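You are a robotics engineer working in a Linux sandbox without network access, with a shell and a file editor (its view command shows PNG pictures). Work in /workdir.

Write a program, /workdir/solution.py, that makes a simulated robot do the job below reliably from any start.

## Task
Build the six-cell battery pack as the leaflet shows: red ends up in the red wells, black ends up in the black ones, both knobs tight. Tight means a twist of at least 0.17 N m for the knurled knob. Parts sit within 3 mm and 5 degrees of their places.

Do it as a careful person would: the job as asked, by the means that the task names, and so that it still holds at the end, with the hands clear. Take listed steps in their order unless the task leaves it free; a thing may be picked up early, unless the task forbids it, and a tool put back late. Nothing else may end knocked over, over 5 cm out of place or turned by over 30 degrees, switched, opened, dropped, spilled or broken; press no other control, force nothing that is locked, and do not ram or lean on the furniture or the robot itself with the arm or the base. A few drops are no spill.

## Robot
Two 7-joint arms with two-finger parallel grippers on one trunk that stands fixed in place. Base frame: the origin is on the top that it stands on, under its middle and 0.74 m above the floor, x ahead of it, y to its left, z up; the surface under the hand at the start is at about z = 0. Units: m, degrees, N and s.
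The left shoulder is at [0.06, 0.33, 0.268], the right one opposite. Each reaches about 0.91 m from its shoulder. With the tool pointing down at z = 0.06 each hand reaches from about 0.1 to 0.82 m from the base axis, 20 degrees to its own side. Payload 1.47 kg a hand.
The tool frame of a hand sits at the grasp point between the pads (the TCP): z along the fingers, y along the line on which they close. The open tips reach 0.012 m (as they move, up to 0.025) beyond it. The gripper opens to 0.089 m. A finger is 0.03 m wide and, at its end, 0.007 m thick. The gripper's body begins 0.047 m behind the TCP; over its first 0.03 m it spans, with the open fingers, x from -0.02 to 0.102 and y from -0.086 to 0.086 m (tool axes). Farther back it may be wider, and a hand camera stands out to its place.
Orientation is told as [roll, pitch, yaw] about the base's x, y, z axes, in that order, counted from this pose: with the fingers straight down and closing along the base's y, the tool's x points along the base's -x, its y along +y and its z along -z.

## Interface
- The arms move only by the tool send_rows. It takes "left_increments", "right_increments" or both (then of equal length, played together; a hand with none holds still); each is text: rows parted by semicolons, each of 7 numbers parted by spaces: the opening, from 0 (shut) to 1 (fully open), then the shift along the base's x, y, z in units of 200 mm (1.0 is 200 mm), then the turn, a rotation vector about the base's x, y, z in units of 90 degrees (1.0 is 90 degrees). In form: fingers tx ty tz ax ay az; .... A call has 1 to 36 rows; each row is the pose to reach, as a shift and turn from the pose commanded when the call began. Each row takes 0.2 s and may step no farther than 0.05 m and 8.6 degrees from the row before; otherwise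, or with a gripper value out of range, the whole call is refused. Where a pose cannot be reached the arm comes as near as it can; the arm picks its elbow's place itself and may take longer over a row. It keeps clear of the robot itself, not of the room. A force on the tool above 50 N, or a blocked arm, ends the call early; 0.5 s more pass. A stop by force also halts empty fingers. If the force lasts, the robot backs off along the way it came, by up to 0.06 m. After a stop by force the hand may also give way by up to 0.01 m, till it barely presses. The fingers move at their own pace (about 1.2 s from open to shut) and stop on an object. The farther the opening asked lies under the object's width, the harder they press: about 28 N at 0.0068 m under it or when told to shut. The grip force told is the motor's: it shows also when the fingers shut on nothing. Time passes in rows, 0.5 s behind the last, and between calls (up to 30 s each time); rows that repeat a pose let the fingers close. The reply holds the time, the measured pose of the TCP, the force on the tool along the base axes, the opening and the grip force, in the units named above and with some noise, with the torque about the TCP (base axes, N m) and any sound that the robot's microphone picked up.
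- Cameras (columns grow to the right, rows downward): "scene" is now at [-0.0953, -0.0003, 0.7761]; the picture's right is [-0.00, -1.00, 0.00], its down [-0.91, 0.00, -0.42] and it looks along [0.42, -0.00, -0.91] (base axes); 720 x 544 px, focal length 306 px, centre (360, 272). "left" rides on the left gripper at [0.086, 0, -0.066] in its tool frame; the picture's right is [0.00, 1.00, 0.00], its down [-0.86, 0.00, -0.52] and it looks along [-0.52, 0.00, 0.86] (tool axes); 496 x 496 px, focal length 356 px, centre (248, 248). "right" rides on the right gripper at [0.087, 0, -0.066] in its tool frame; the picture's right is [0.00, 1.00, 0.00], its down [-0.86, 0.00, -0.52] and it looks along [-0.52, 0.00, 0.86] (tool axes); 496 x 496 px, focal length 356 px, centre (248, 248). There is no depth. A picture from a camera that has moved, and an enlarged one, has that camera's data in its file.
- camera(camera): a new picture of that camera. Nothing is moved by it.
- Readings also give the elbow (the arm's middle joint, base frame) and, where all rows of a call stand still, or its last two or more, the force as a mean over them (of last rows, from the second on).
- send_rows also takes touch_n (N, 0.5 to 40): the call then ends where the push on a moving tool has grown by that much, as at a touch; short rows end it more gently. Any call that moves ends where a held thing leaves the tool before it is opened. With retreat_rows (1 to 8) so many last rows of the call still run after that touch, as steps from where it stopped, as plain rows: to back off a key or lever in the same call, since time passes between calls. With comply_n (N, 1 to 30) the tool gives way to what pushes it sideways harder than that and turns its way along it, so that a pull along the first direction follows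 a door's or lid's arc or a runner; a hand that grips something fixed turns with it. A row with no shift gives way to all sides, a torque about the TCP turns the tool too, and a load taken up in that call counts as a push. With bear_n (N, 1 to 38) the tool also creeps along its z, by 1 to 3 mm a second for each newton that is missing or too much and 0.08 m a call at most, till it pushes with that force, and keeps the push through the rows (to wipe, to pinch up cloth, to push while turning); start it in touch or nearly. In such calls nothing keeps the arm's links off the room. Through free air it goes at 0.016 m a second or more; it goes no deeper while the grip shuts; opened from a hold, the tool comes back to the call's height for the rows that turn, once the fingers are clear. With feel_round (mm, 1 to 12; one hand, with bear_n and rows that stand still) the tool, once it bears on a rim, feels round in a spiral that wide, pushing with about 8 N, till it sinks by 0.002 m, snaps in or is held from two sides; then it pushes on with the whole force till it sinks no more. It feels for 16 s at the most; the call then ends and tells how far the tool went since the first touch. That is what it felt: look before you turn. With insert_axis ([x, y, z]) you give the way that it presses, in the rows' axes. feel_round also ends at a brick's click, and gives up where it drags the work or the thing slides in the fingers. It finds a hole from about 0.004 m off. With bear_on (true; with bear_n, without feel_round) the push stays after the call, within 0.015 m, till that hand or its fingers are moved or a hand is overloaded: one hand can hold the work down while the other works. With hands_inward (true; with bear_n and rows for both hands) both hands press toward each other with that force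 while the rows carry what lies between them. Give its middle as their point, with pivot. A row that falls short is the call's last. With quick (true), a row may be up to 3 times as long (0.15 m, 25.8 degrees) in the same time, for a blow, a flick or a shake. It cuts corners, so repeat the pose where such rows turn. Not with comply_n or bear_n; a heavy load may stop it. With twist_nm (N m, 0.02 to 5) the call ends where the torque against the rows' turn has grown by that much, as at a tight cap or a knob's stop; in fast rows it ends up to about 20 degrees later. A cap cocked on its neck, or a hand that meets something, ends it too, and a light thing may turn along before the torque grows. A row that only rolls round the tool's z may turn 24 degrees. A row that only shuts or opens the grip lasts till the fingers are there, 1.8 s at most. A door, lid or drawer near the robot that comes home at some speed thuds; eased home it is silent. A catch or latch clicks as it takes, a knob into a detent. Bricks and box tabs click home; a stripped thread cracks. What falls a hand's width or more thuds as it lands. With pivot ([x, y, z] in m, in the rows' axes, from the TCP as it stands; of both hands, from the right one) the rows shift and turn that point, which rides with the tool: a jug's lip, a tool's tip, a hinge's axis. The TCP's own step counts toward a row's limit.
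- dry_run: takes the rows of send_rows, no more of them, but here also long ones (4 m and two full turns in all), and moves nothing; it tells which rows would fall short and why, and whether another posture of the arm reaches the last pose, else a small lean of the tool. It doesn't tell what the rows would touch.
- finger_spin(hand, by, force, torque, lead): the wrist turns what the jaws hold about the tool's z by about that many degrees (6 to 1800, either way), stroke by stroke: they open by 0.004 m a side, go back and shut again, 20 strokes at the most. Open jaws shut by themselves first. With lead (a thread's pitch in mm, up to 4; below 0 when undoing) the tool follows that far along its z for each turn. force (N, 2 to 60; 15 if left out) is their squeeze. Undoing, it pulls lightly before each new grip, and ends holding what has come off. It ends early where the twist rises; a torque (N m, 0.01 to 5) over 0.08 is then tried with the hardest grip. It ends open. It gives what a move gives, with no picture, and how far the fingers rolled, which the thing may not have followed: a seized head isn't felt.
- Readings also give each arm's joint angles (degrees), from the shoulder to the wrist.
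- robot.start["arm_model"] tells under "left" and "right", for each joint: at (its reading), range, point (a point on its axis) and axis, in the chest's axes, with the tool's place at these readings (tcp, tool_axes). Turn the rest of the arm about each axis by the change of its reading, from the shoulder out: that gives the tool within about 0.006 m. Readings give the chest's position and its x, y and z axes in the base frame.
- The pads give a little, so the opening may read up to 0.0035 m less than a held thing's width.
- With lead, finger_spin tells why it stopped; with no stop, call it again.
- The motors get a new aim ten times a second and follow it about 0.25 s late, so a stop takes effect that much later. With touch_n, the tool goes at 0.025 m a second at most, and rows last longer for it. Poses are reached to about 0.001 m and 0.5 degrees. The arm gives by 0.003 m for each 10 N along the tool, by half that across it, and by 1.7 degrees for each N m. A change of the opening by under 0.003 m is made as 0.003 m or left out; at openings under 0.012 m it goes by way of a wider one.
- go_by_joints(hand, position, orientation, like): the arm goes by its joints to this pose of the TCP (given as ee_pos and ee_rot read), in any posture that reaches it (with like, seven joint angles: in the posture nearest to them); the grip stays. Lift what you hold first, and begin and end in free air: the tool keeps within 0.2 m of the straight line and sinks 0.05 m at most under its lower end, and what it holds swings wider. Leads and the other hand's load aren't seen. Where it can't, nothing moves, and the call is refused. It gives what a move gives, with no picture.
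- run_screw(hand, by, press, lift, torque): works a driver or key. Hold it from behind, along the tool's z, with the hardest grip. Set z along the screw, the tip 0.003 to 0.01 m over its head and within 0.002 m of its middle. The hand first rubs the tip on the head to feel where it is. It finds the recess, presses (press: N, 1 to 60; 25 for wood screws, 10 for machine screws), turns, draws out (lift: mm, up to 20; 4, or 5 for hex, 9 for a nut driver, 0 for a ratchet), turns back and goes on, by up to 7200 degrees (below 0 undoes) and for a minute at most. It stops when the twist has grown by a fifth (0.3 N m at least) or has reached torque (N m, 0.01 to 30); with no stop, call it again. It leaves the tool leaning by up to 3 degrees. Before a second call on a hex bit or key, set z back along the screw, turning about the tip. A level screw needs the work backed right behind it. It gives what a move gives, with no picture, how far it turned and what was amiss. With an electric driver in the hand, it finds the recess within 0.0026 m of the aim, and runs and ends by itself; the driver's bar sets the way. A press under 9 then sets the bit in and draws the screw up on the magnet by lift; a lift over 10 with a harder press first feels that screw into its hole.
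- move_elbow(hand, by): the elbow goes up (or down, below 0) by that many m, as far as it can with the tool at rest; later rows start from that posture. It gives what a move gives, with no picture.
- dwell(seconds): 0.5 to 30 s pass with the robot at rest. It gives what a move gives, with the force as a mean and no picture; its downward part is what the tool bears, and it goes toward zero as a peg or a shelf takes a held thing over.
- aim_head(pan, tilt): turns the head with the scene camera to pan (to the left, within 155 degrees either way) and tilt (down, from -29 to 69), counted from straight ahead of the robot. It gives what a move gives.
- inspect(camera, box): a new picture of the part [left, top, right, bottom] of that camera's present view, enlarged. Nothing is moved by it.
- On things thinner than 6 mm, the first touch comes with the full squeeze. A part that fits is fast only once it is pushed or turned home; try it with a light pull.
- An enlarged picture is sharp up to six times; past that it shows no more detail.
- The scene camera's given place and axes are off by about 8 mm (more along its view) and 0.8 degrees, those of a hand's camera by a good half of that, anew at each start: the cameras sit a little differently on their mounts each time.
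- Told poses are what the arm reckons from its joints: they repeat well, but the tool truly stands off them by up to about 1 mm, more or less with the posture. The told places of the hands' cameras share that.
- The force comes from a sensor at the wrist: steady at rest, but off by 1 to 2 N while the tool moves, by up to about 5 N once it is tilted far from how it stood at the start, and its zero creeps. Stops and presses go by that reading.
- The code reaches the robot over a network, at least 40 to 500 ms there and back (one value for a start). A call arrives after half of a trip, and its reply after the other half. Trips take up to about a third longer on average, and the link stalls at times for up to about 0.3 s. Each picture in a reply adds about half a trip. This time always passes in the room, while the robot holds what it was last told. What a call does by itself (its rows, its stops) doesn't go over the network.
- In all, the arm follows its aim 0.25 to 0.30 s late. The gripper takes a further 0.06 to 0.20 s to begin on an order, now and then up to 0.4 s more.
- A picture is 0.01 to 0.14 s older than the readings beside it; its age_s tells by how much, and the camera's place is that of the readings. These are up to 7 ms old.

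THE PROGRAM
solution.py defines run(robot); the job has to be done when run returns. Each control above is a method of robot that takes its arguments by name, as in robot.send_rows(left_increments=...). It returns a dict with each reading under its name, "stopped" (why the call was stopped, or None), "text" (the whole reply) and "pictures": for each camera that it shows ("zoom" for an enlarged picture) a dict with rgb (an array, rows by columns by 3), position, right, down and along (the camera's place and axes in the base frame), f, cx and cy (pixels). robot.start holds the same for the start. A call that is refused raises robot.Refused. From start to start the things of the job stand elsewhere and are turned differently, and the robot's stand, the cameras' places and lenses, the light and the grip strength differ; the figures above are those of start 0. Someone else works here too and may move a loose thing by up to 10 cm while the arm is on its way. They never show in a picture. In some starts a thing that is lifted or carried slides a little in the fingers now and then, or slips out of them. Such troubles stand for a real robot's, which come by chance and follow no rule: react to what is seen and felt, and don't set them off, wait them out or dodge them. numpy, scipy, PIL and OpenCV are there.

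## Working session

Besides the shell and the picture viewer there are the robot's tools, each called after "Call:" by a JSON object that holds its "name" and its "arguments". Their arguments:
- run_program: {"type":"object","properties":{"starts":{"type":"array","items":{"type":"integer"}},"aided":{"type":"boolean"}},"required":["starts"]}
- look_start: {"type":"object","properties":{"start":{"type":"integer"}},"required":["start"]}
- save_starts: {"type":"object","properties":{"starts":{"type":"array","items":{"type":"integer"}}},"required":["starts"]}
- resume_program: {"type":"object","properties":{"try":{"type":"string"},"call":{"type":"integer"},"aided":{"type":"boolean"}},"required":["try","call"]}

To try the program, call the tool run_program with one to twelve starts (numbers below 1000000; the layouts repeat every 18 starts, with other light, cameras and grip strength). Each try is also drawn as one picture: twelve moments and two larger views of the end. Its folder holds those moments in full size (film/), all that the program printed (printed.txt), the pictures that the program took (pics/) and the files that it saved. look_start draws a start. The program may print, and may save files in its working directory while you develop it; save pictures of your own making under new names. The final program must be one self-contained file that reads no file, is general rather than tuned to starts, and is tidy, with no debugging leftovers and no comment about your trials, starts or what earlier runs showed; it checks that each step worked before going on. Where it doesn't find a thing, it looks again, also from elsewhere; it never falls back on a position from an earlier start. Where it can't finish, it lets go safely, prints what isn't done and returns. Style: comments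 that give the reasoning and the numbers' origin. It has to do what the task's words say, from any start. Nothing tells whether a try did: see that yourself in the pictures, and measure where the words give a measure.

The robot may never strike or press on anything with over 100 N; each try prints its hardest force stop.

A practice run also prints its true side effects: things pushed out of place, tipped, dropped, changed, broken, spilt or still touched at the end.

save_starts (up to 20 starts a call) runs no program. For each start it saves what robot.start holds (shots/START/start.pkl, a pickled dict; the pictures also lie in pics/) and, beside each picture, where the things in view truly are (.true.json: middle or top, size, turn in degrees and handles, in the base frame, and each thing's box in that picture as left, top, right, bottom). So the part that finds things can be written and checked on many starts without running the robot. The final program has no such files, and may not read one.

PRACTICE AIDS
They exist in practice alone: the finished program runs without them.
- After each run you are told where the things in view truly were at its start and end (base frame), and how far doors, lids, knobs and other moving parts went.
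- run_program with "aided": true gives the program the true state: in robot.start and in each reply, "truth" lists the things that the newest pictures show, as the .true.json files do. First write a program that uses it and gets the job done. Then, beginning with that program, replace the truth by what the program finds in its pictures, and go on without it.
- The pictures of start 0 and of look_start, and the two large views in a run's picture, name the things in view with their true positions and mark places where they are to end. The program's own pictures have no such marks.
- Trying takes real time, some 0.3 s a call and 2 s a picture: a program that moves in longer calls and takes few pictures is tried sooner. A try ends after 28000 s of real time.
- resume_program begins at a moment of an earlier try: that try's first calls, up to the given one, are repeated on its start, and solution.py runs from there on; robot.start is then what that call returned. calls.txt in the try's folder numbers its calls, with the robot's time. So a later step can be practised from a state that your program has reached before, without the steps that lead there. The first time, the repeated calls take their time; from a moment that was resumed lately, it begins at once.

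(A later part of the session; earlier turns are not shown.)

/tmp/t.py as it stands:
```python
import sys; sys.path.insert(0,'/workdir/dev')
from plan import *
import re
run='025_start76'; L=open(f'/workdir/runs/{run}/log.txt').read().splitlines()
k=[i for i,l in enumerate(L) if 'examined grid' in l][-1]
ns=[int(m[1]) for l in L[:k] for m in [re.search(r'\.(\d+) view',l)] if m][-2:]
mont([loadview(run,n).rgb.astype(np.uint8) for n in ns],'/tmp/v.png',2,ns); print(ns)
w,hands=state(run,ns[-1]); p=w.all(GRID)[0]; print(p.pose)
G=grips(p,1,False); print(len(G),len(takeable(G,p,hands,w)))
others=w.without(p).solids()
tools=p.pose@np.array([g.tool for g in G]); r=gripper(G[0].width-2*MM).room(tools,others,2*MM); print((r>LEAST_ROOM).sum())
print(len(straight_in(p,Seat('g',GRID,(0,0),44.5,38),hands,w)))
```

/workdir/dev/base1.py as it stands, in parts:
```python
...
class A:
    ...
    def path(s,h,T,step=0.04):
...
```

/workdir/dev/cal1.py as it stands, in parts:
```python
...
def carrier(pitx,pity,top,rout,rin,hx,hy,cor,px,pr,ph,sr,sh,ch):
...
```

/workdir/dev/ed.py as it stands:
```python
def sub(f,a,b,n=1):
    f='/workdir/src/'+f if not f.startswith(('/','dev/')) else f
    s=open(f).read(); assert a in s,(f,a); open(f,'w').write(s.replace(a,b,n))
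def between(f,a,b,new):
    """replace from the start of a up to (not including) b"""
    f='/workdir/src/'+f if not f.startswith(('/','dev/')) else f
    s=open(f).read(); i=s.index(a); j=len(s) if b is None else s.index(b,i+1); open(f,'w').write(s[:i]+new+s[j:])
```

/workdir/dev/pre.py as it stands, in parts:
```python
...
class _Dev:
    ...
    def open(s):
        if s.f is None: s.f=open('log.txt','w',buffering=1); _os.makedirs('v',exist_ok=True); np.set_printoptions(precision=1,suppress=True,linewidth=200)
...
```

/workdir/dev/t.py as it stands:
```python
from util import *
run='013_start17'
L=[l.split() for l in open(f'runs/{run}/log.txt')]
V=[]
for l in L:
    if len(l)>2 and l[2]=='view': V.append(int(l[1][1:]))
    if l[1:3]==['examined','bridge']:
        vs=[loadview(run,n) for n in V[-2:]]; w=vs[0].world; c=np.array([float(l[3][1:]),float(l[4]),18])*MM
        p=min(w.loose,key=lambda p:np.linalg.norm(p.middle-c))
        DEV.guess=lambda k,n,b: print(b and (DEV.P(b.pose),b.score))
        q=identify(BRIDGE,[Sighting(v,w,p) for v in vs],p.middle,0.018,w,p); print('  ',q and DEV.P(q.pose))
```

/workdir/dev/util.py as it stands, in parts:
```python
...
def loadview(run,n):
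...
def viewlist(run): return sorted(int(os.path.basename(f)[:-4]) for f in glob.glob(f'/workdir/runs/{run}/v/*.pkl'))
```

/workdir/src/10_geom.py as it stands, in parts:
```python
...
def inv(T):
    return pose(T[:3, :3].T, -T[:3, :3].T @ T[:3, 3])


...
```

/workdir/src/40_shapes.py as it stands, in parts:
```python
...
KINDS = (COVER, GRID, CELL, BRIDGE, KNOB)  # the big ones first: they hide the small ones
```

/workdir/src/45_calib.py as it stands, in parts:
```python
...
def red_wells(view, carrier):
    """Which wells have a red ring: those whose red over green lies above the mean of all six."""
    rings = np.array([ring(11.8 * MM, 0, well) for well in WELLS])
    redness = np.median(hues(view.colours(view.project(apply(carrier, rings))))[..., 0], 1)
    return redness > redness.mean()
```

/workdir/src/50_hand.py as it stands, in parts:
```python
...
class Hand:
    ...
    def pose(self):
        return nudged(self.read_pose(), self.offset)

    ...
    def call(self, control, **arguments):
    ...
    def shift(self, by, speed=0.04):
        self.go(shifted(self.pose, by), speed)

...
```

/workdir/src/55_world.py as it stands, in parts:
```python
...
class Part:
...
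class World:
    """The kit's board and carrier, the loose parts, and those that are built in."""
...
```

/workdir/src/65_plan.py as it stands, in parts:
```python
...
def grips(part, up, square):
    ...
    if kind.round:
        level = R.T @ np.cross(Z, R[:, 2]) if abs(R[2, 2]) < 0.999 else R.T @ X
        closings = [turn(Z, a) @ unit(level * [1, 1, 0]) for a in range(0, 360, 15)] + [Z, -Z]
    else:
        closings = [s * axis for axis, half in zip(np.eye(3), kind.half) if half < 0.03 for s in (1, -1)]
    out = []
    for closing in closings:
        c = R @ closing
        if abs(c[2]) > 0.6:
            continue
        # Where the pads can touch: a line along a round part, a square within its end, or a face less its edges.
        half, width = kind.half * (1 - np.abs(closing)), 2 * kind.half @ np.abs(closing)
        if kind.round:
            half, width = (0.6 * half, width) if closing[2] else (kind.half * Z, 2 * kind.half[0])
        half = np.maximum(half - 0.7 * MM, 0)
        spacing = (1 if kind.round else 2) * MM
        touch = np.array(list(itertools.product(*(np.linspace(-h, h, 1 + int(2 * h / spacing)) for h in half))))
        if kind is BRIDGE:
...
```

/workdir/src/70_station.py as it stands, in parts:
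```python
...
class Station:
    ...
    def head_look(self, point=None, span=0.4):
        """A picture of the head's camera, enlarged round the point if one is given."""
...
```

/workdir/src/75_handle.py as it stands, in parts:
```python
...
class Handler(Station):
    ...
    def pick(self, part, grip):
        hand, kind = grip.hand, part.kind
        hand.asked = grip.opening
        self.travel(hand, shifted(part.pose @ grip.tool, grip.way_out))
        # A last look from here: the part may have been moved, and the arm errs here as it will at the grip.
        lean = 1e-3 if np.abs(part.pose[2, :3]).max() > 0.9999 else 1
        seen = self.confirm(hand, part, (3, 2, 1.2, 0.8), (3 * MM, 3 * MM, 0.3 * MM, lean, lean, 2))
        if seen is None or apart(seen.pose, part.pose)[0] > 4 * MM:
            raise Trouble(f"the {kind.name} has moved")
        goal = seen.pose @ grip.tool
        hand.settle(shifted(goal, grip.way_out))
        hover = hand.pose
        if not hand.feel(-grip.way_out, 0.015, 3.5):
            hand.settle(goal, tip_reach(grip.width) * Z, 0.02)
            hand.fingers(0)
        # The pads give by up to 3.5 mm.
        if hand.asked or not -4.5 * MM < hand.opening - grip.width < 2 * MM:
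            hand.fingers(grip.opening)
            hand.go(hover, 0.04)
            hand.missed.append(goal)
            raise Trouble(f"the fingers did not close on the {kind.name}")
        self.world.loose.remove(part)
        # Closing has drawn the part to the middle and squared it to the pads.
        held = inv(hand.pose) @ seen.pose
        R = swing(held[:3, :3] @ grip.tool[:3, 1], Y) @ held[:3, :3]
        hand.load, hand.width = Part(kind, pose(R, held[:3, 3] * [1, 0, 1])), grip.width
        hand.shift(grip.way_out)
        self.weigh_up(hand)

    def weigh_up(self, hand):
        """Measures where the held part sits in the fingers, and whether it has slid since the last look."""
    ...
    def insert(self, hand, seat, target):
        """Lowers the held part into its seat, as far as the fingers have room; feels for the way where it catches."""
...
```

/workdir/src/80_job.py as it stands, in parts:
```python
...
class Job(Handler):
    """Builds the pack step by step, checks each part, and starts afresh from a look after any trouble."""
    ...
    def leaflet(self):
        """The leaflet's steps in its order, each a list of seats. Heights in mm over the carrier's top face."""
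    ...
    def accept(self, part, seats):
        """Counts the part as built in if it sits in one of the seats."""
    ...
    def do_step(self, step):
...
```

```bash
cd /workdir; cat > /tmp/e6.py <<'E'
import sys; sys.path.insert(0,'/workdir/dev')
from ed import *
sub('65_plan.py','        if abs(c[2]) > 0.6:\n','        if abs(c[2]) > (0.72 if kind.size > 0.1 else 0.6):  # a plate at 45 degrees has no flatter way\n')
sub('75_handle.py','''        hand.shift(grip.way_out)
        self.weigh_up(hand)
''','''        hand.shift(np.linalg.norm(grip.way_out) * Z)  # straight up, as it may hang on a post
        self.weigh_up(hand)
''')
E
python3 /tmp/e6.py; cat > dev/mkresume.py <<'E'
"""mkresume.py RUN CALL: writes x_resume.py, which takes the job up with the state that run had at that call."""
from util import *
run,n=sys.argv[1],int(sys.argv[2]); ns=[k for k in viewlist(run) if k<=n]; last={}
for k in ns[::-1]:
    v=loadview(run,k); last.setdefault(v.cam,v)
    if len(last)==3: break
w=loadview(run,ns[-1]).world
v=[v for v in map(lambda k:loadview(run,k),ns[:14]) if v.cam=='left'][1]; red=red_wells(v,w.board)
S=dict(mount={c:(inv(v.told)@v.pose).tolist() for c,v in last.items()},white={c:list(map(float,v.white)) for c,v in last.items()},board=w.board.tolist(),carrier=w.carrier.tolist(),
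       loose=[(p.kind.name,p.pose.tolist()) for p in w.loose],built=[(p.kind.name,p.pose.tolist()) for p in w.built],red=[bool(r) for r in red])
open('/workdir/dev/x_resume.py','w').write('''
S=%r
_init=Job.__init__
def _init2(self,robot):
    robot.start['pictures']={s:robot.camera(camera=s)['pictures'][s] for s in('left','right')}
    _init(self,robot)
def _build(self):
    K={k.name:k for k in KINDS}; w=self.world=World(np.array(S['board']),[h.chain.shoulder for h in self.hands]); w.carrier=np.array(S['carrier'])
    for h in self.hands: h.mount,h.white,h.asked=np.array(S['mount'][h.side]),np.array(S['white'][h.side]),h.opening
    self.head_mount,self.head_white,self.red_wells=np.array(S['mount']['scene']),np.array(S['white']['scene']),S['red']
    self.head_look(); self.steps=self.leaflet()
    w.loose=[Part(K[k],np.array(T)) for k,T in S['loose']+S['built']]
    for p in w.loose[len(S['loose']):]: self.accept(p,[s for st in self.steps for s in st if s.part is None])
    todo=[st for st in self.steps if any(s.part is None for s in st)]
    for step in todo[:STEPS]: self.do_step(step)
Job.__init__=_init2; Job.build=_build; STEPS=%s
'''%(S,sys.argv[3] if len(sys.argv)>3 else 1))
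E
cd dev; export OMP_NUM_THREADS=1; python3 /tmp/t.py; python3 mkresume.py 025_start76 995; grep -n "^99[4-6] " ../runs/025_start76/calls.txt; grep "\.995 view" ../runs/025_start76/log.txt; cd ..; python3 build.py dev dev/x_resume.py
```

```text
[985, 995]
[[ 0.758 -0.631  0.163  0.343]
 [ 0.543  0.472 -0.694 -0.022]
 [ 0.361  0.615  0.701  0.078]
 [ 0.     0.     0.     1.   ]]
2840 1610
929
44
994:994 2001.9 s send_rows
995:995 2002.0 s inspect
2001.9     .995 view left
dev 2413 lines
```

Call:
{"name": "resume_program", "arguments": {"try": "025_start76", "call": 995, "aided": true}}

```text
start 76: the program ran to its end; ended at 2969 s after 523 calls; force stops 0; side effects: none; picture: runs/034_start76/film.png
truly, at the start (base frame, m): round cell middle [0.195, 0.33, 0.01], turned 90.0 degrees; round cell middle [0.302, 0.326, 0.047], turned 30.0 degrees; round cell middle [0.335, 0.165, 0.047], turned 10.0 degrees; round cell middle [0.405, 0.26, 0.047], turned 60.0 degrees; round cell middle [0.405, 0.2, 0.047], turned 110.0 degrees; round cell middle [0.427, 0.105, 0.047], turned 84.0 degrees; cell grid middle [0.405, -0.13, 0.019], turned -90.0 degrees; contact bridge middle [0.277, -0.227, 0.018], turned 6.0 degrees; contact bridge middle [0.236, -0.006, 0.018], turned -87.0 degrees; contact bridge middle [0.334, -0.302, 0.011], turned -100.0 degrees; pack cover middle [0.3, -0.13, 0.025], turned -90.0 degrees; knurled knob middle [0.266, 0.156, 0.019], turned -98.0 degrees; knurled knob middle [0.336, 0.125, 0.019], turned 80.0 degrees; cell carrier middle [0.32, 0.027, 0.063], turned -90.0 degrees; pack leaflet middle [0.611, -0.001, 0.133], turned -89.0 degrees; pack kit board middle [0.35, 0.02, 0.017], turned -90.0 degrees
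truly, at the end (base frame, m): round cell middle [0.332, -0.004, 0.051], turned 123.0 degrees; round cell middle [0.332, 0.021, 0.051], turned 56.0 degrees; round cell middle [0.332, 0.046, 0.051], turned 84.0 degrees; round cell middle [0.306, -0.004, 0.051], turned -146.0 degrees; round cell middle [0.307, 0.021, 0.051], turned 101.0 degrees; round cell middle [0.307, 0.046, 0.051], turned 28.0 degrees; cell grid middle [0.319, 0.021, 0.083], turned -90.0 degrees; contact bridge middle [0.276, -0.227, 0.018], turned 6.0 degrees; contact bridge middle [0.235, -0.006, 0.018], turned -87.0 degrees; contact bridge middle [0.334, -0.302, 0.011], turned -100.0 degrees; pack cover middle [0.3, -0.13, 0.025], turned -90.0 degrees; knurled knob middle [0.265, 0.156, 0.019], turned -98.0 degrees; knurled knob middle [0.335, 0.125, 0.019], turned 80.0 degrees; motor jig middle [0.33, -0.75, 0.043], turned -90.0 degrees; ball bearing middle [0.295, -0.61, 0.023], turned -90.0 degrees; brass spacer middle [0.39, -0.61, 0.024], turned -90.0 degrees
```

```bash
cd /workdir; grep -v "^.......    \.[0-9]* " runs/034_start76/log.txt | grep -v "survey" | cut -c1-170 | head -70
```

```text
   0.0 DONE the cell in well 1 (-25.4 -12.4 13.5|y29.8 t0.3)
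   0.0 DONE the cell in well 4 (-0.4 12.7 13.8|y134.9 t0.1)
   0.0 DONE the cell in well 5 (24.7 -12.3 13.5|y-90.0 t0.1)
   0.0 DONE the cell in well 2 (-25.3 12.1 13.2|y-60.0 t179.5)
   0.0 DONE the cell in well 3 (-0.8 -12.9 13.3|y89.9 t179.5)
   0.0 DONE the cell in well 6 (24.0 11.9 13.3|y60.0 t179.2)
2023.4 hole 1.00
2023.4 hole 0.99
2058.1 TROUBLE the grid is not where it was seen
2069.9 hole 1.01
2069.9 hole 0.99
2069.9 hole 1.01
2069.9 hole 0.98
2126.0 rummage grid [343.5 -22.1  77.6] ('(353.2 -50.9 39.2|y78.7 t60.5)', '0.93')
2142.9 examined grid (353.1 -51.2 38.5|y78.7 t60.3) 0.93 was (353.2 -50.9 39.2|y78.7 t60.5)
2142.9 STAGE grid r c10.5 w14 gap6 at[15.  0. 43.] lean+8/+29 yaw83 -> (398 18 t89) lean+9/+0 yaw89
2152.7 confirm d[0.2 0.2 0. ] r[0.  0.1 0.2] 0.77
2160.3 held d[-0.3  0.  -0.2] r[-0.  -0.2  0.1] 1.00 | loose d[-0.2 -0.  -0.5] r[-0.  -0.   0.1] 0.97
2170.5 held d[-0.1 -0.  -0.2] r[-0. -0.  0.] 0.94 | loose d[ 0.3 -0.  -1. ] r[-0.  1.  0.] 0.96
2176.4 set down at d[ 0.5 -0.7 -0.7] r[-0.   0.1 -0.2]
2188.1 examined grid (398.5 18.2 38.9|y-90.1 t90.0) 0.93 was (398.9 17.9 38.3|y89.8 t90.1)
2202.9 STAGE grid l c7.7 w14 gap6 at[ 0.  0. 38.] lean+0/+0 yaw-90 -> (398 58 t89) lean+0/+0 yaw-59
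2214.1 confirm d[-1.6 -1.8 -0.1] r[-0.  -0.  -0.4] 0.97
2221.9 held d[-0.3  0.1  0.2] r[ 0.   0.1 -0.1] 0.85 | loose d[-0.5  0.   0.9] r[-0.  -0.5 -0.1] 0.88
2229.3 held d[-0.1  0.   0.2] r[-0.   0.1 -0. ] 0.87 | loose d[-0.3 -0.   1.1] r[-0.1 -0.2 -0. ] 0.94
2233.9 set down at d[-0.3 -0.5 -0.3] r[-0.2 -0.1  0.2]
2245.8 examined grid (398.1 57.8 38.5|y-59.8 t90.0) 0.98 was (398.4 58.1 38.7|y-59.8 t90.0)
2258.4 STAGE grid l c7.9 w14 gap6 at[ 0.  0. 32.] lean+0/+0 yaw-59 -> (398 78 t89) lean+0/+0 yaw-59
2268.6 confirm d[ 0.3  0.5 -0.1] r[-0.  -0.   0.1] 0.93
2275.7 held d[ 0.1 -0.   0.2] r[-0.1  0.3  0. ] 0.83 | loose d[-0.  -0.   0.9] r[-0.1 -0.3  0. ] 0.86
2281.6 held d[-0.1 -0.   0.1] r[-0.1 -0.1  0. ] 0.83 | loose d[-0.1 -0.   0.8] r[-0.1 -0.8  0. ] 0.86
2287.5 set down at d[-0.3 -0.1 -0.9] r[ 0.3 -0.  -0.2]
2316.6 examined grid (398.5 77.9 38.5|y-60.1 t90.0) 0.98 was (398.4 78.5 38.1|y-60.2 t90.2)
2316.6 hole 1.00
2316.6 STAGE grid l c7.9 w14 gap6 at[ 0.  0. 32.] lean+0/+0 yaw-60 -> (398 78 t89) lean+0/+0 yaw-59
2327.9 confirm d[ 0.2  0.5 -0.1] r[-0.   0.   0.1] 0.92
2335.0 held d[ 0.  -0.   0.2] r[-0.1  0.2  0.1] 0.82 | loose d[-0.1 -0.   1.1] r[-0.1 -0.6  0. ] 0.85
2340.9 held d[-0.1 -0.1  0.1] r[-0.1 -0.1  0.1] 0.81 | loose d[-0.1 -0.1  0.5] r[-0.1 -0.6  0.1] 0.85
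2345.8 set down at d[-0.5  0.5 -0.4] r[ 0.3  0.1 -0.2]
2358.8 examined grid (397.9 78.7 38.5|y-60.1 t90.0) 0.98 was (398.2 79.1 38.6|y-60.2 t90.1)
2358.8 hole 1.00
2369.8 STAGE grid l c7.9 w14 gap6 at[-0.  0. 32.] lean+0/+0 yaw-60 -> (398 78 t89) lean+0/+0 yaw-59
2379.0 confirm d[ 0.   0.3 -0.1] r[-0.   0.   0.1] 0.90
2385.9 held d[-0.   0.   0.2] r[-0.  0.  0.] 0.73 | loose d[-0.2 -0.   1.6] r[-0.  -0.6  0. ] 0.86
2391.9 held d[ 0.  -0.  -0.1] r[-0.  0.  0.] 0.87 | loose d[ 0.  -0.  -0.1] r[-0.   0.1  0. ] 0.87
2398.0 set down at d[ 0.5  0.8 -1.7] r[ 0.1  0.3 -0.1]
2409.8 examined grid (399.0 78.2 38.5|y-60.0 t90.0) 0.98 was (399.3 79.4 37.3|y-60.1 t89.8)
2409.8 hole 1.01
2409.8 STAGE grid l c7.9 w14 gap6 at[ 0.  0. 32.] lean+0/+0 yaw-60 -> (398 78 t89) lean+0/+0 yaw-59
2421.1 confirm d[-0.1  0.6 -0.1] r[-0.   0.   0.1] 0.90
2429.4 held d[ 0.  -0.   0.2] r[-0.   0.3  0.1] 0.82 | loose d[-0.1 -0.   1.1] r[-0.1 -0.4  0.1] 0.85
2435.2 held d[-0.1 -0.   0.1] r[-0.1 -0.2  0. ] 0.84 | loose d[-0.2 -0.1  0.7] r[-0.1 -0.6  0. ] 0.83
2440.1 set down at d[ 0.2 -0.4 -0.6] r[ 0.2  0.2 -0.1]
2453.3 examined grid (398.5 77.4 38.5|y-60.0 t90.0) 0.98 was (399.0 78.2 38.4|y-60.1 t89.9)
2453.3 hole 1.00
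2465.2 STAGE grid l c7.9 w14 gap6 at[ 0.  0. 32.] lean+0/+0 yaw-60 -> (398 78 t89) lean+0/+0 yaw-59
2474.9 confirm d[ 0.2  0.4 -0.1] r[-0.   0.   0.1] 0.91
2482.9 held d[-0.2 -0.   0.2] r[-0.   0.2  0.1] 0.78 | loose d[-0.5 -0.   1.3] r[-0.1 -0.7  0.1] 0.87
2488.8 held d[-0.1 -0.   0.1] r[-0.  -0.1  0. ] 0.82 | loose d[-0.2 -0.1  1. ] r[-0.  -0.8  0. ] 0.86
2494.8 set down at d[ 0.1  0.6 -0.7] r[-0.1  0.   0.1]
2507.0 examined grid (398.3 78.3 38.5|y-59.8 t90.0) 0.99 was (398.9 79.2 38.3|y-59.9 t89.9)
2507.0 hole 1.01
2507.0 STAGE grid l c7.9 w14 gap6 at[-0.  0. 32.] lean+0/+0 yaw-59 -> (398 78 t89) lean+0/+0 yaw-59
2518.5 confirm d[ 0.2  0.6 -0.1] r[-0.   0.   0.1] 0.90
2526.7 held d[ 0.1 -0.   0.2] r[-0.   0.3  0.1] 0.73 | loose d[-0.1 -0.   1.3] r[-0.1 -0.5  0.1] 0.85
2532.8 held d[-0. -0. -0.] r[-0. -0.  0.] 0.85 | loose d[-0.  -0.   0.1] r[-0.  -0.1  0. ] 0.83
2537.8 set down at d[ 0.4  0.  -1.1] r[-0.   0.3 -0.2]
2549.9 examined grid (398.8 77.7 38.5|y-60.1 t90.0) 0.99 was (399.2 78.6 37.9|y-60.2 t89.8)
2549.9 hole 1.01
2549.9 STAGE grid l c7.9 w14 gap6 at[ 0.  0. 32.] lean+0/+0 yaw-60 -> (398 78 t89) lean+0/+0 yaw-59
```

```bash
cd /workdir; ls; wc -l src/*.py; ls runs | tail -30
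```

```text
build.py
dev
pics
runs
shots
solution.py
src
start0
   113 src/10_geom.py
    65 src/20_chain.py
   257 src/30_vision.py
   107 src/40_shapes.py
    86 src/45_calib.py
   277 src/50_hand.py
   195 src/55_world.py
   222 src/60_find.py
   295 src/65_plan.py
   250 src/70_station.py
   249 src/75_handle.py
   210 src/80_job.py
  2326 total
023_start69
023_start70
023_start71
023_start72
023_start73
023_start74
023_start76
023_start81
024_start0
025_start72
025_start74
025_start76
025_start77
025_start78
025_start79
025_start80
025_start82
025_start83
025_start84
025_start85
025_start86
026_start72
027_start72
028_start72
029_start72
030_start72
031_start72
032_start72
033_start72
034_start76
```

```bash
cd /workdir; cat src/65_plan.py
```

```text
# ---------------------------------------------------------------- choosing grips

LEAST_ROOM = 1.2 * MM  # what the arm's steps and a close look may be off by together


class Seat:
    """A part's place in the pack, in the carrier's axes."""

    def __init__(self, name, kind, xy, z, mouth, flip=False):
        self.name, self.kind = name, kind
        self.up = -1 if flip else 1  # which way the part's own z points when it is in
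        self.pose = pose(turn(X, 180 * flip), (*xy, z * MM))
        self.mouth = mouth * MM      # how far above its seat the part first meets the pack
        yaws = range(0, 360, 15) if kind.round else (0,) if kind is COVER else (0, 180)
        self.ways = np.array([pose(turn(Z, yaw) @ self.pose[:3, :3], self.pose[:3, 3]) for yaw in yaws])
        self.part = None

    def holds(self, part, carrier):
        """Whether the part sits here, well within the task's 3 mm and 5 degrees."""
        misses = np.array([apart(part.pose, way) for way in carrier @ self.ways])
        degrees = angle(part.pose[:3, 2], self.up * Z) if self.kind.round else misses[:, 1].min()
        return part.kind is self.kind and misses[0, 0] < 2.5 * MM and degrees < 3.5


class Grip:
    """A way to take a part: the tool's pose in the part's axes, and how it comes in."""

    def __init__(self, tool, width, cost):
        self.tool, self.width, self.cost = tool, width, cost
        self.hand = self.opening = self.way_out = None
        self.target = None  # the part's pose where it is to be put


def grips(part, up, square):
    """The grips worth trying on the part as it lies, each with a cost for how poorly it holds.

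    In a square grip the fingers lie along the part's axis and come from the end that is to be on top.
    """
    kind, R = part.kind, part.pose[:3, :3]
    if kind.round:
        level = R.T @ np.cross(Z, R[:, 2]) if abs(R[2, 2]) < 0.999 else R.T @ X
        closings = [turn(Z, a) @ unit(level * [1, 1, 0]) for a in range(0, 360, 15)] + [Z, -Z]
    else:
        closings = [s * axis for axis, half in zip(np.eye(3), kind.half) if half < 0.03 for s in (1, -1)]
    out = []
    for closing in closings:
        c = R @ closing
        if abs(c[2]) > (0.72 if kind.size > 0.1 else 0.6):  # a plate at 45 degrees has no flatter way
            continue
        # Where the pads can touch: a line along a round part, a square within its end, or a face less its edges.
        half, width = kind.half * (1 - np.abs(closing)), 2 * kind.half @ np.abs(closing)
        if kind.round:
            half, width = (0.6 * half, width) if closing[2] else (kind.half * Z, 2 * kind.half[0])
        half = np.maximum(half - 0.7 * MM, 0)
        spacing = (1 if kind.round else 2) * MM
        touch = np.array(list(itertools.product(*(np.linspace(-h, h, 1 + int(2 * h / spacing)) for h in half))))
        if kind is BRIDGE:
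            touch = touch[touch[:, 2] > -2.6 * MM]
        steepest = tool_axes(closing, -R[2])[:, 1]
        alongs = [turn(closing, lean) @ steepest for lean in range(-70, 71, 10)]
        if square or abs(closing[2]) < 0.5:
            alongs = [a for a in alongs if angle(a, -up * Z) > 3 and not square] + [-up * Z] * bool(abs(closing[2]) < 0.5)
        for along in alongs:
            lean = angle(R @ along, -Z)
            if lean > 71:
                continue
            axes = tool_axes(along, closing)
            x, _, z = (touch @ axes).T
            step = max(4 * MM, np.ptp(x) / 8)
            # Held far from its middle, a part would turn in the fingers when it meets the pack.
            steps = int(min(np.ptp(x) / 2 + 8 * MM, (0 if kind.round else 30 * MM) if square else 1) / step)
            for u in step * np.arange(-steps, steps + 1):
                under = np.abs(x - u) < 13 * MM
                for depth in np.array([5, 7, 9, 11, 14, 20]) * MM if under.any() else ():
                    tip = z[under].min() + depth
                    held = under & (z < tip - 1.3 * MM)
                    length = np.hypot(np.ptp(x[held]), np.ptp(z[held]))
                    if length > 4 * MM:
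                        cost = 12 * MM / min(length, 25 * MM) + 5 * MM / depth + abs(u) / (25 * MM) + lean / 40
                        tool = pose(axes, axes @ (u, 0, tip - tip_reach(width)))
                        out.append(Grip(tool, width, cost + 2 * abs(c[2])))
    return sorted(out, key=lambda grip: grip.cost)


def tightness(room):
    """A cost that grows as the room shrinks."""
    return np.where(room < LEAST_ROOM, np.inf, 4 * MM / np.clip(room, LEAST_ROOM, 12 * MM))


def way_clear(tools, width, part):
    """For each tool pose, the shift up in the fingers' own plane after which they clear the part by 10 mm."""
    ups = unit(Z - tools[:, 2:3, 1] * tools[:, :3, 1])
    tips = block((-16 * MM, -width / 2, 0), (16 * MM, width / 2, tip_reach(width)))
    lowest = np.einsum("nij,kj,ni->nk", tools[:, :3, :3], tips, ups).min(1) + (tools[:, :3, 3] * ups).sum(1)
    return ups * ((apply(part.pose, part.kind.points) @ ups.T).max(0) - lowest + 10 * MM)[:, None]


def takeable(candidates, part, hands, world):
    """Those of the grips that a hand can get to, with the costs of getting there added."""
    others, out = world.without(part).solids(), []
    for width in {grip.width for grip in candidates}:
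        group = [grip for grip in candidates if grip.width == width]
        tools = part.pose @ np.array([grip.tool for grip in group])
        ways = way_clear(tools, width, part)
        cost, openings = np.full(len(group), np.inf), np.zeros(len(group))
        todo = np.flatnonzero(gripper(width - 2 * MM).room(tools, others, 2 * MM) > LEAST_ROOM)
        for gap, extra in ((6 * MM, 0), (3 * MM, 0.7)):
            opened, room = gripper(width + 2 * gap), np.zeros(len(group))
            room[todo] = 12 * MM
            for share in (0, 0.4, 1, 2):
                free = np.flatnonzero(room > LEAST_ROOM)
                on_way = tools[free]
                on_way[:, :3, 3] += share * ways[free]
                room[free] = np.minimum(room[free], opened.room(on_way, others))
                if share < 1:
                    room[free[opened.room(on_way, [part.solid()], 2 * MM) < 1.5 * MM]] = 0
            better = tightness(room) + extra < cost
            cost[better], openings[better] = tightness(room)[better] + extra, width + 2 * gap
            todo = todo[cost[todo] > 1]
        free = np.flatnonzero(np.isfinite(cost))
        for hand in hands if len(free) else ():
            for k, strain in zip(free, hand.strain(tools[free], world)[0]):
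                if np.isfinite(strain):
                    grip = copy.copy(group[k])
                    grip.hand, grip.opening, grip.way_out = hand, openings[k], ways[k]
                    grip.cost += cost[k] + strain
                    out.append(grip)
    return sorted(out, key=lambda grip: grip.cost)


def release_height(kind, tools, width, solids):
    """How far short of its seat each tool pose has to stop so that the opening fingers touch nothing, and its room."""
    short, room, todo = np.zeros(len(tools)), np.zeros(len(tools)), np.arange(len(tools))
    # Only a cell is guided deep enough (22 mm) to be let slide the rest of the way.
    for height in np.arange(0, 15 if kind is CELL else 1, 2) * MM:
        raised = tools[todo]
        raised[:, 2, 3] += height
        short[todo], room[todo] = height, gripper(width - 2 * MM, width + LET_GO).room(raised, solids)
        todo = todo[room[todo] < 1.5 * MM]
    return short, room


def straight_in(part, seat, hands, world):
    """Grips with which the part can go from where it lies into its seat, the best first."""
    taken, targets = takeable(grips(part, seat.up, True), part, hands, world), world.carrier @ seat.ways
    for hand, width in {(grip.hand, grip.width) for grip in taken}:
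        group = [grip for grip in taken if grip.hand is hand and grip.width == width]
        tools = np.concatenate([targets @ grip.tool for grip in group])
        _, first, same = np.unique(tools.round(4).reshape(-1, 16) + 0.0, axis=0, return_index=True, return_inverse=True)
        tools = tools[first]
        short, room = release_height(part.kind, tools, width, world.without(part).solids())
        strain, q = hand.strain(tools, world)
        cost = tightness(room) + short / (10 * MM) + strain
        if part.kind is KNOB:  # its thread is to be started in one turn of the wrist
            cost += np.maximum(0, 250 - hand.chain.wind(q[:, 6])) / 40
        # The camera sees most of the pack from one of its ends.
        cost += np.abs(tools[:, :3, 0] @ world.carrier[:3, 1]) / 2
        for grip, costs in zip(group, cost[same.reshape(len(group), -1)]):
            grip.cost, grip.target = grip.cost + costs.min(), targets[costs.argmin()]
    # An easy plan costs 3 to 8; one that costs twice that is better split in two by way of the board.
    return sorted((grip for grip in taken if grip.cost < 16), key=lambda grip: grip.cost)


def rest_poses(kind, grip, top):
    """Ways to set down a part held with that tool pose: its own direction `top` up, or so nearly that it settles.

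    Gives the cost and the part's turn for each. A bridge or a knob rights itself from 50 degrees, so 24 is safe.
    """
    tool, on_face = grip.tool, abs(top[2]) > 0.9
    slack = (0,) if kind is CELL and on_face else (0, 12, 24) if on_face or kind is CELL else (0, 8)
    # The cover is too wide for a grip that would turn it over in two steps. Held by its upper end, it can be let tip
    # over from much steeper, and passes between the fingers as it does.
    if kind is COVER and -tool[0, 3] * np.sign(tool[0, 2]) > 25 * MM:
        slack += (40, 50, 60)
    fingers, out = gripper(grip.width, grip.width + 2 * LET_GO), []
    for off in slack:
        lean = angle(top, -tool[:3, 2])
        if lean - off < 71 and (off == 0 or lean > off):
            R = swing(turn(np.cross(top, -tool[:3, 2]) + 1e-9, off) @ top, Z)
            room = (fingers.points @ (R[2] @ tool[:3, :3]) - fingers.wants).min() + R[2] @ tool[:3, 3] + kind.depth(R)
            out.append((float(tightness(room)) + (lean - off) / 40 + off / 16, R))
    return [option for option in out if np.isfinite(option[0])]


def free_spot(kind, R, grip, world):
    """The best place and heading on the board at which to set the part down, turned by R; and its cost."""
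    spots = apply(world.board, [(x, y, BOARD - DECK) for x in np.arange(-0.28, 0.29, 0.02)
                                for y in np.arange(-0.06, 0.125, 0.02)])
    solids = world.solids()
    edge = np.minimum(0.31 - np.abs(apply(inv(world.board), spots)[:, 0]), apply(inv(world.board), spots)[:, 1] + 0.09)
    # Room all round lets the part settle and be taken again from any side.
    around = np.min([thing.distance(spots + 0.006 * Z) for thing in solids[2:]] + [edge + 0.008], 0)
    around -= kind.half[0] if kind is CELL and abs(R[2, 2]) > 0.9 else kind.size / 2
    best = np.argsort(-around)[:40]
    best = best[around[best] > (-0.02 if kind.size > 0.1 else 0.006)]
    if not len(best):
        return np.inf, None
    targets = np.array([pose(turn(Z, yaw) @ R, spots[k] + kind.depth(R) * Z) for k in best for yaw in range(0, 360, 30)])
    tools = targets @ grip.tool
    strain, q = grip.hand.strain(tools, world)
    # With its elbow folded by 160 degrees the arm begins to meet its own shoulder.
    cost = np.repeat(0.025 / np.clip(around[best], 0.005, 0.04), 12) + strain + np.maximum(0, q[:, 3] - 150) / 4
    if kind is COVER:  # lying along the board, it leaves room for a hand that leans far over to turn it
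        cost += 6 * np.abs(targets[:, :3, 0] @ world.board[:3, 1])
    free = np.flatnonzero(np.isfinite(cost))
    # Things may stand a few millimetres off where the head's camera saw them.
    room = np.minimum(gripper(grip.width, grip.width + 2 * LET_GO).room(tools[free], solids[2:], 0.02),
                      bulk(kind).room(targets[free], solids[2:], 0.02))
    cost[free] += tightness(room - 5 * MM) * 2
    return cost.min(), targets[cost.argmin()]


def by_way_of_board(part, seat, hands, world, daring):
    """Yields grips with which the part can be set down on the board nearer to the way it goes in."""
    kind, top = part.kind, seat.up * Z
    now = part.pose[2, :3]  # the part's own direction that points up

    def sideways(grip):
        if kind.round:
            return unit(-grip.tool[:3, 2] * [1, 1, 0] + 1e-9)
        axis = Y if kind.size > 0.1 else X
        return -axis * np.sign(grip.tool[:3, 2] @ axis + 1e-9)

    # Right way up if a grip allows it; else onto its side; else just to a place with more room.
    tops = [lambda grip: top, sideways] + [lambda grip: -top] * bool(now @ top < -0.5)
    candidates, world = grips(part, seat.up, False), world.without(part)
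    for top_of in tops:
        options = []
        for grip in candidates:
            if abs(top_of(grip) @ grip.tool[:3, 1]) < 0.5:
                options += [(grip.cost + cost, grip, R) for cost, R in rest_poses(kind, grip, top_of(grip))]
        options.sort(key=lambda option: option[0])
        for first in range(0, len(options), 300):
            batch = []
            for cost, grip, R in options[first:first + 300]:
                batch.append(copy.copy(grip))
                batch[-1].cost, batch[-1].target = cost, R
            plans, tried = [], []
            for grip in takeable(batch, part, hands, world.without(part, daring)):
                # Grips that differ only in depth would find the same places.
                axes = grip.target @ grip.tool[:3, :3]
                if len(tried) < 8 and not any(hand is grip.hand and np.abs(axes[2] - row).max() < 0.1
                                              for hand, row in tried):
                    tried.append((grip.hand, axes[2]))
                    cost, grip.target = free_spot(kind, grip.target, grip, world)
                    grip.cost += cost
                    plans.append(grip)
            yield from sorted((grip for grip in plans if np.isfinite(grip.cost)), key=lambda grip: grip.cost)


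def push_starts(part, way):
    """Yields poses from which the shut fingers can push the part that way, how far off it they are, and a cost.

    They push with their flat side. Leaning in their own plane, they dip one corner of their tips into narrow gaps.
    """
    points, aside = apply(part.pose, bulk(part.kind).points), np.cross(Z, way)
    low, top = points[:, 2].min(), points[:, 2].max()
    ahead, beside = ((points - part.middle) @ axis for axis in (way, aside))
    starts = []
    for offset in np.array([0, -10, 10]) * MM:
        # A finger is 32 mm wide, and its knuckle stands 14 mm off the shut fingers' middle.
        back, met = (ahead[np.abs(beside - offset) < width].min(initial=0) for width in (25 * MM, 5 * MM))
        starts += [(part.middle + offset * aside + (back - 17 * MM) * way, height, lean, met - back + 10 * MM)
                   for height in np.array([4, 8, 15]) * MM for lean in (-33, -20, 0, 20, 40)
                   if low + height < top - 5 * MM]
    if part.kind is GRID and part.tilt < 10:  # a corner fits 6 mm deep into its holes
        starts += [(apply(part.pose, (*well, 0)), 8 * MM, 40, 3 * MM) for well in WELLS]
    for (at, height, lean, gap), side in itertools.product(starts, (90, -90)):
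        R = upright(heading(way) + side) @ turn(Y, lean)
        corner = (-15.75 * MM * np.sign(lean), 0, tip_reach(0))
        yield pose(R, (*at[:2], low + height) - R @ corner), gap, (abs((at - part.middle) @ aside) + height) / (8 * MM)


def pushes(part, hands, world):
    """Ways to push the part 25 mm toward where it can be taken, the best first: a hand, its pose and its shift."""
    world, points = world.without(part, daring=True), apply(part.pose, bulk(part.kind).points)
    others, some_grips, options = world.solids(), grips(part, 1, False)[::7], []
    for way in ring(1, 0, n=12) if not world.over_pack(part.middle) else ():
        gaps = np.array([[thing.distance(points + by * MM * way).min() for thing in others] for by in (0, 8, 16, 25)])
        blocked = (gaps < np.minimum(gaps[0], 4 * MM) - MM).any()
        if blocked or world.floor(part.middle + 40 * MM * way) != world.floor(part.middle):
            continue
        tools, travel, cost = map(np.array, zip(*push_starts(part, way)))
        slides = (travel + 25 * MM)[:, None] * way
        cost += tightness(np.min([gripper(0).room([shifted(T, share * by) for T, by in zip(tools, slides)], others)
                                  for share in (0, 0.5, 1)], 0))
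        if np.isfinite(cost).any():
            # What counts is how many good grips there are afterwards; failing any, how much room.
            after = takeable(some_grips, Part(part.kind, shifted(part.pose, 25 * MM * way)), hands, world)
            cost += (10 * MM / (np.maximum(gaps[-1], 0) + 10 * MM)).sum()
            cost -= way @ unit(world.carrier[:3, 3] - part.middle) / 2  # both arms work best round the pack
            cost -= np.log(0.001 + sum(grip.cost ** -2 for grip in after))
            for hand in hands:
                options += zip(cost + hand.strain(tools, world)[0], itertools.repeat(hand), tools, slides)
    return [push for cost, *push in sorted(options, key=lambda option: option[0]) if np.isfinite(cost)]
```

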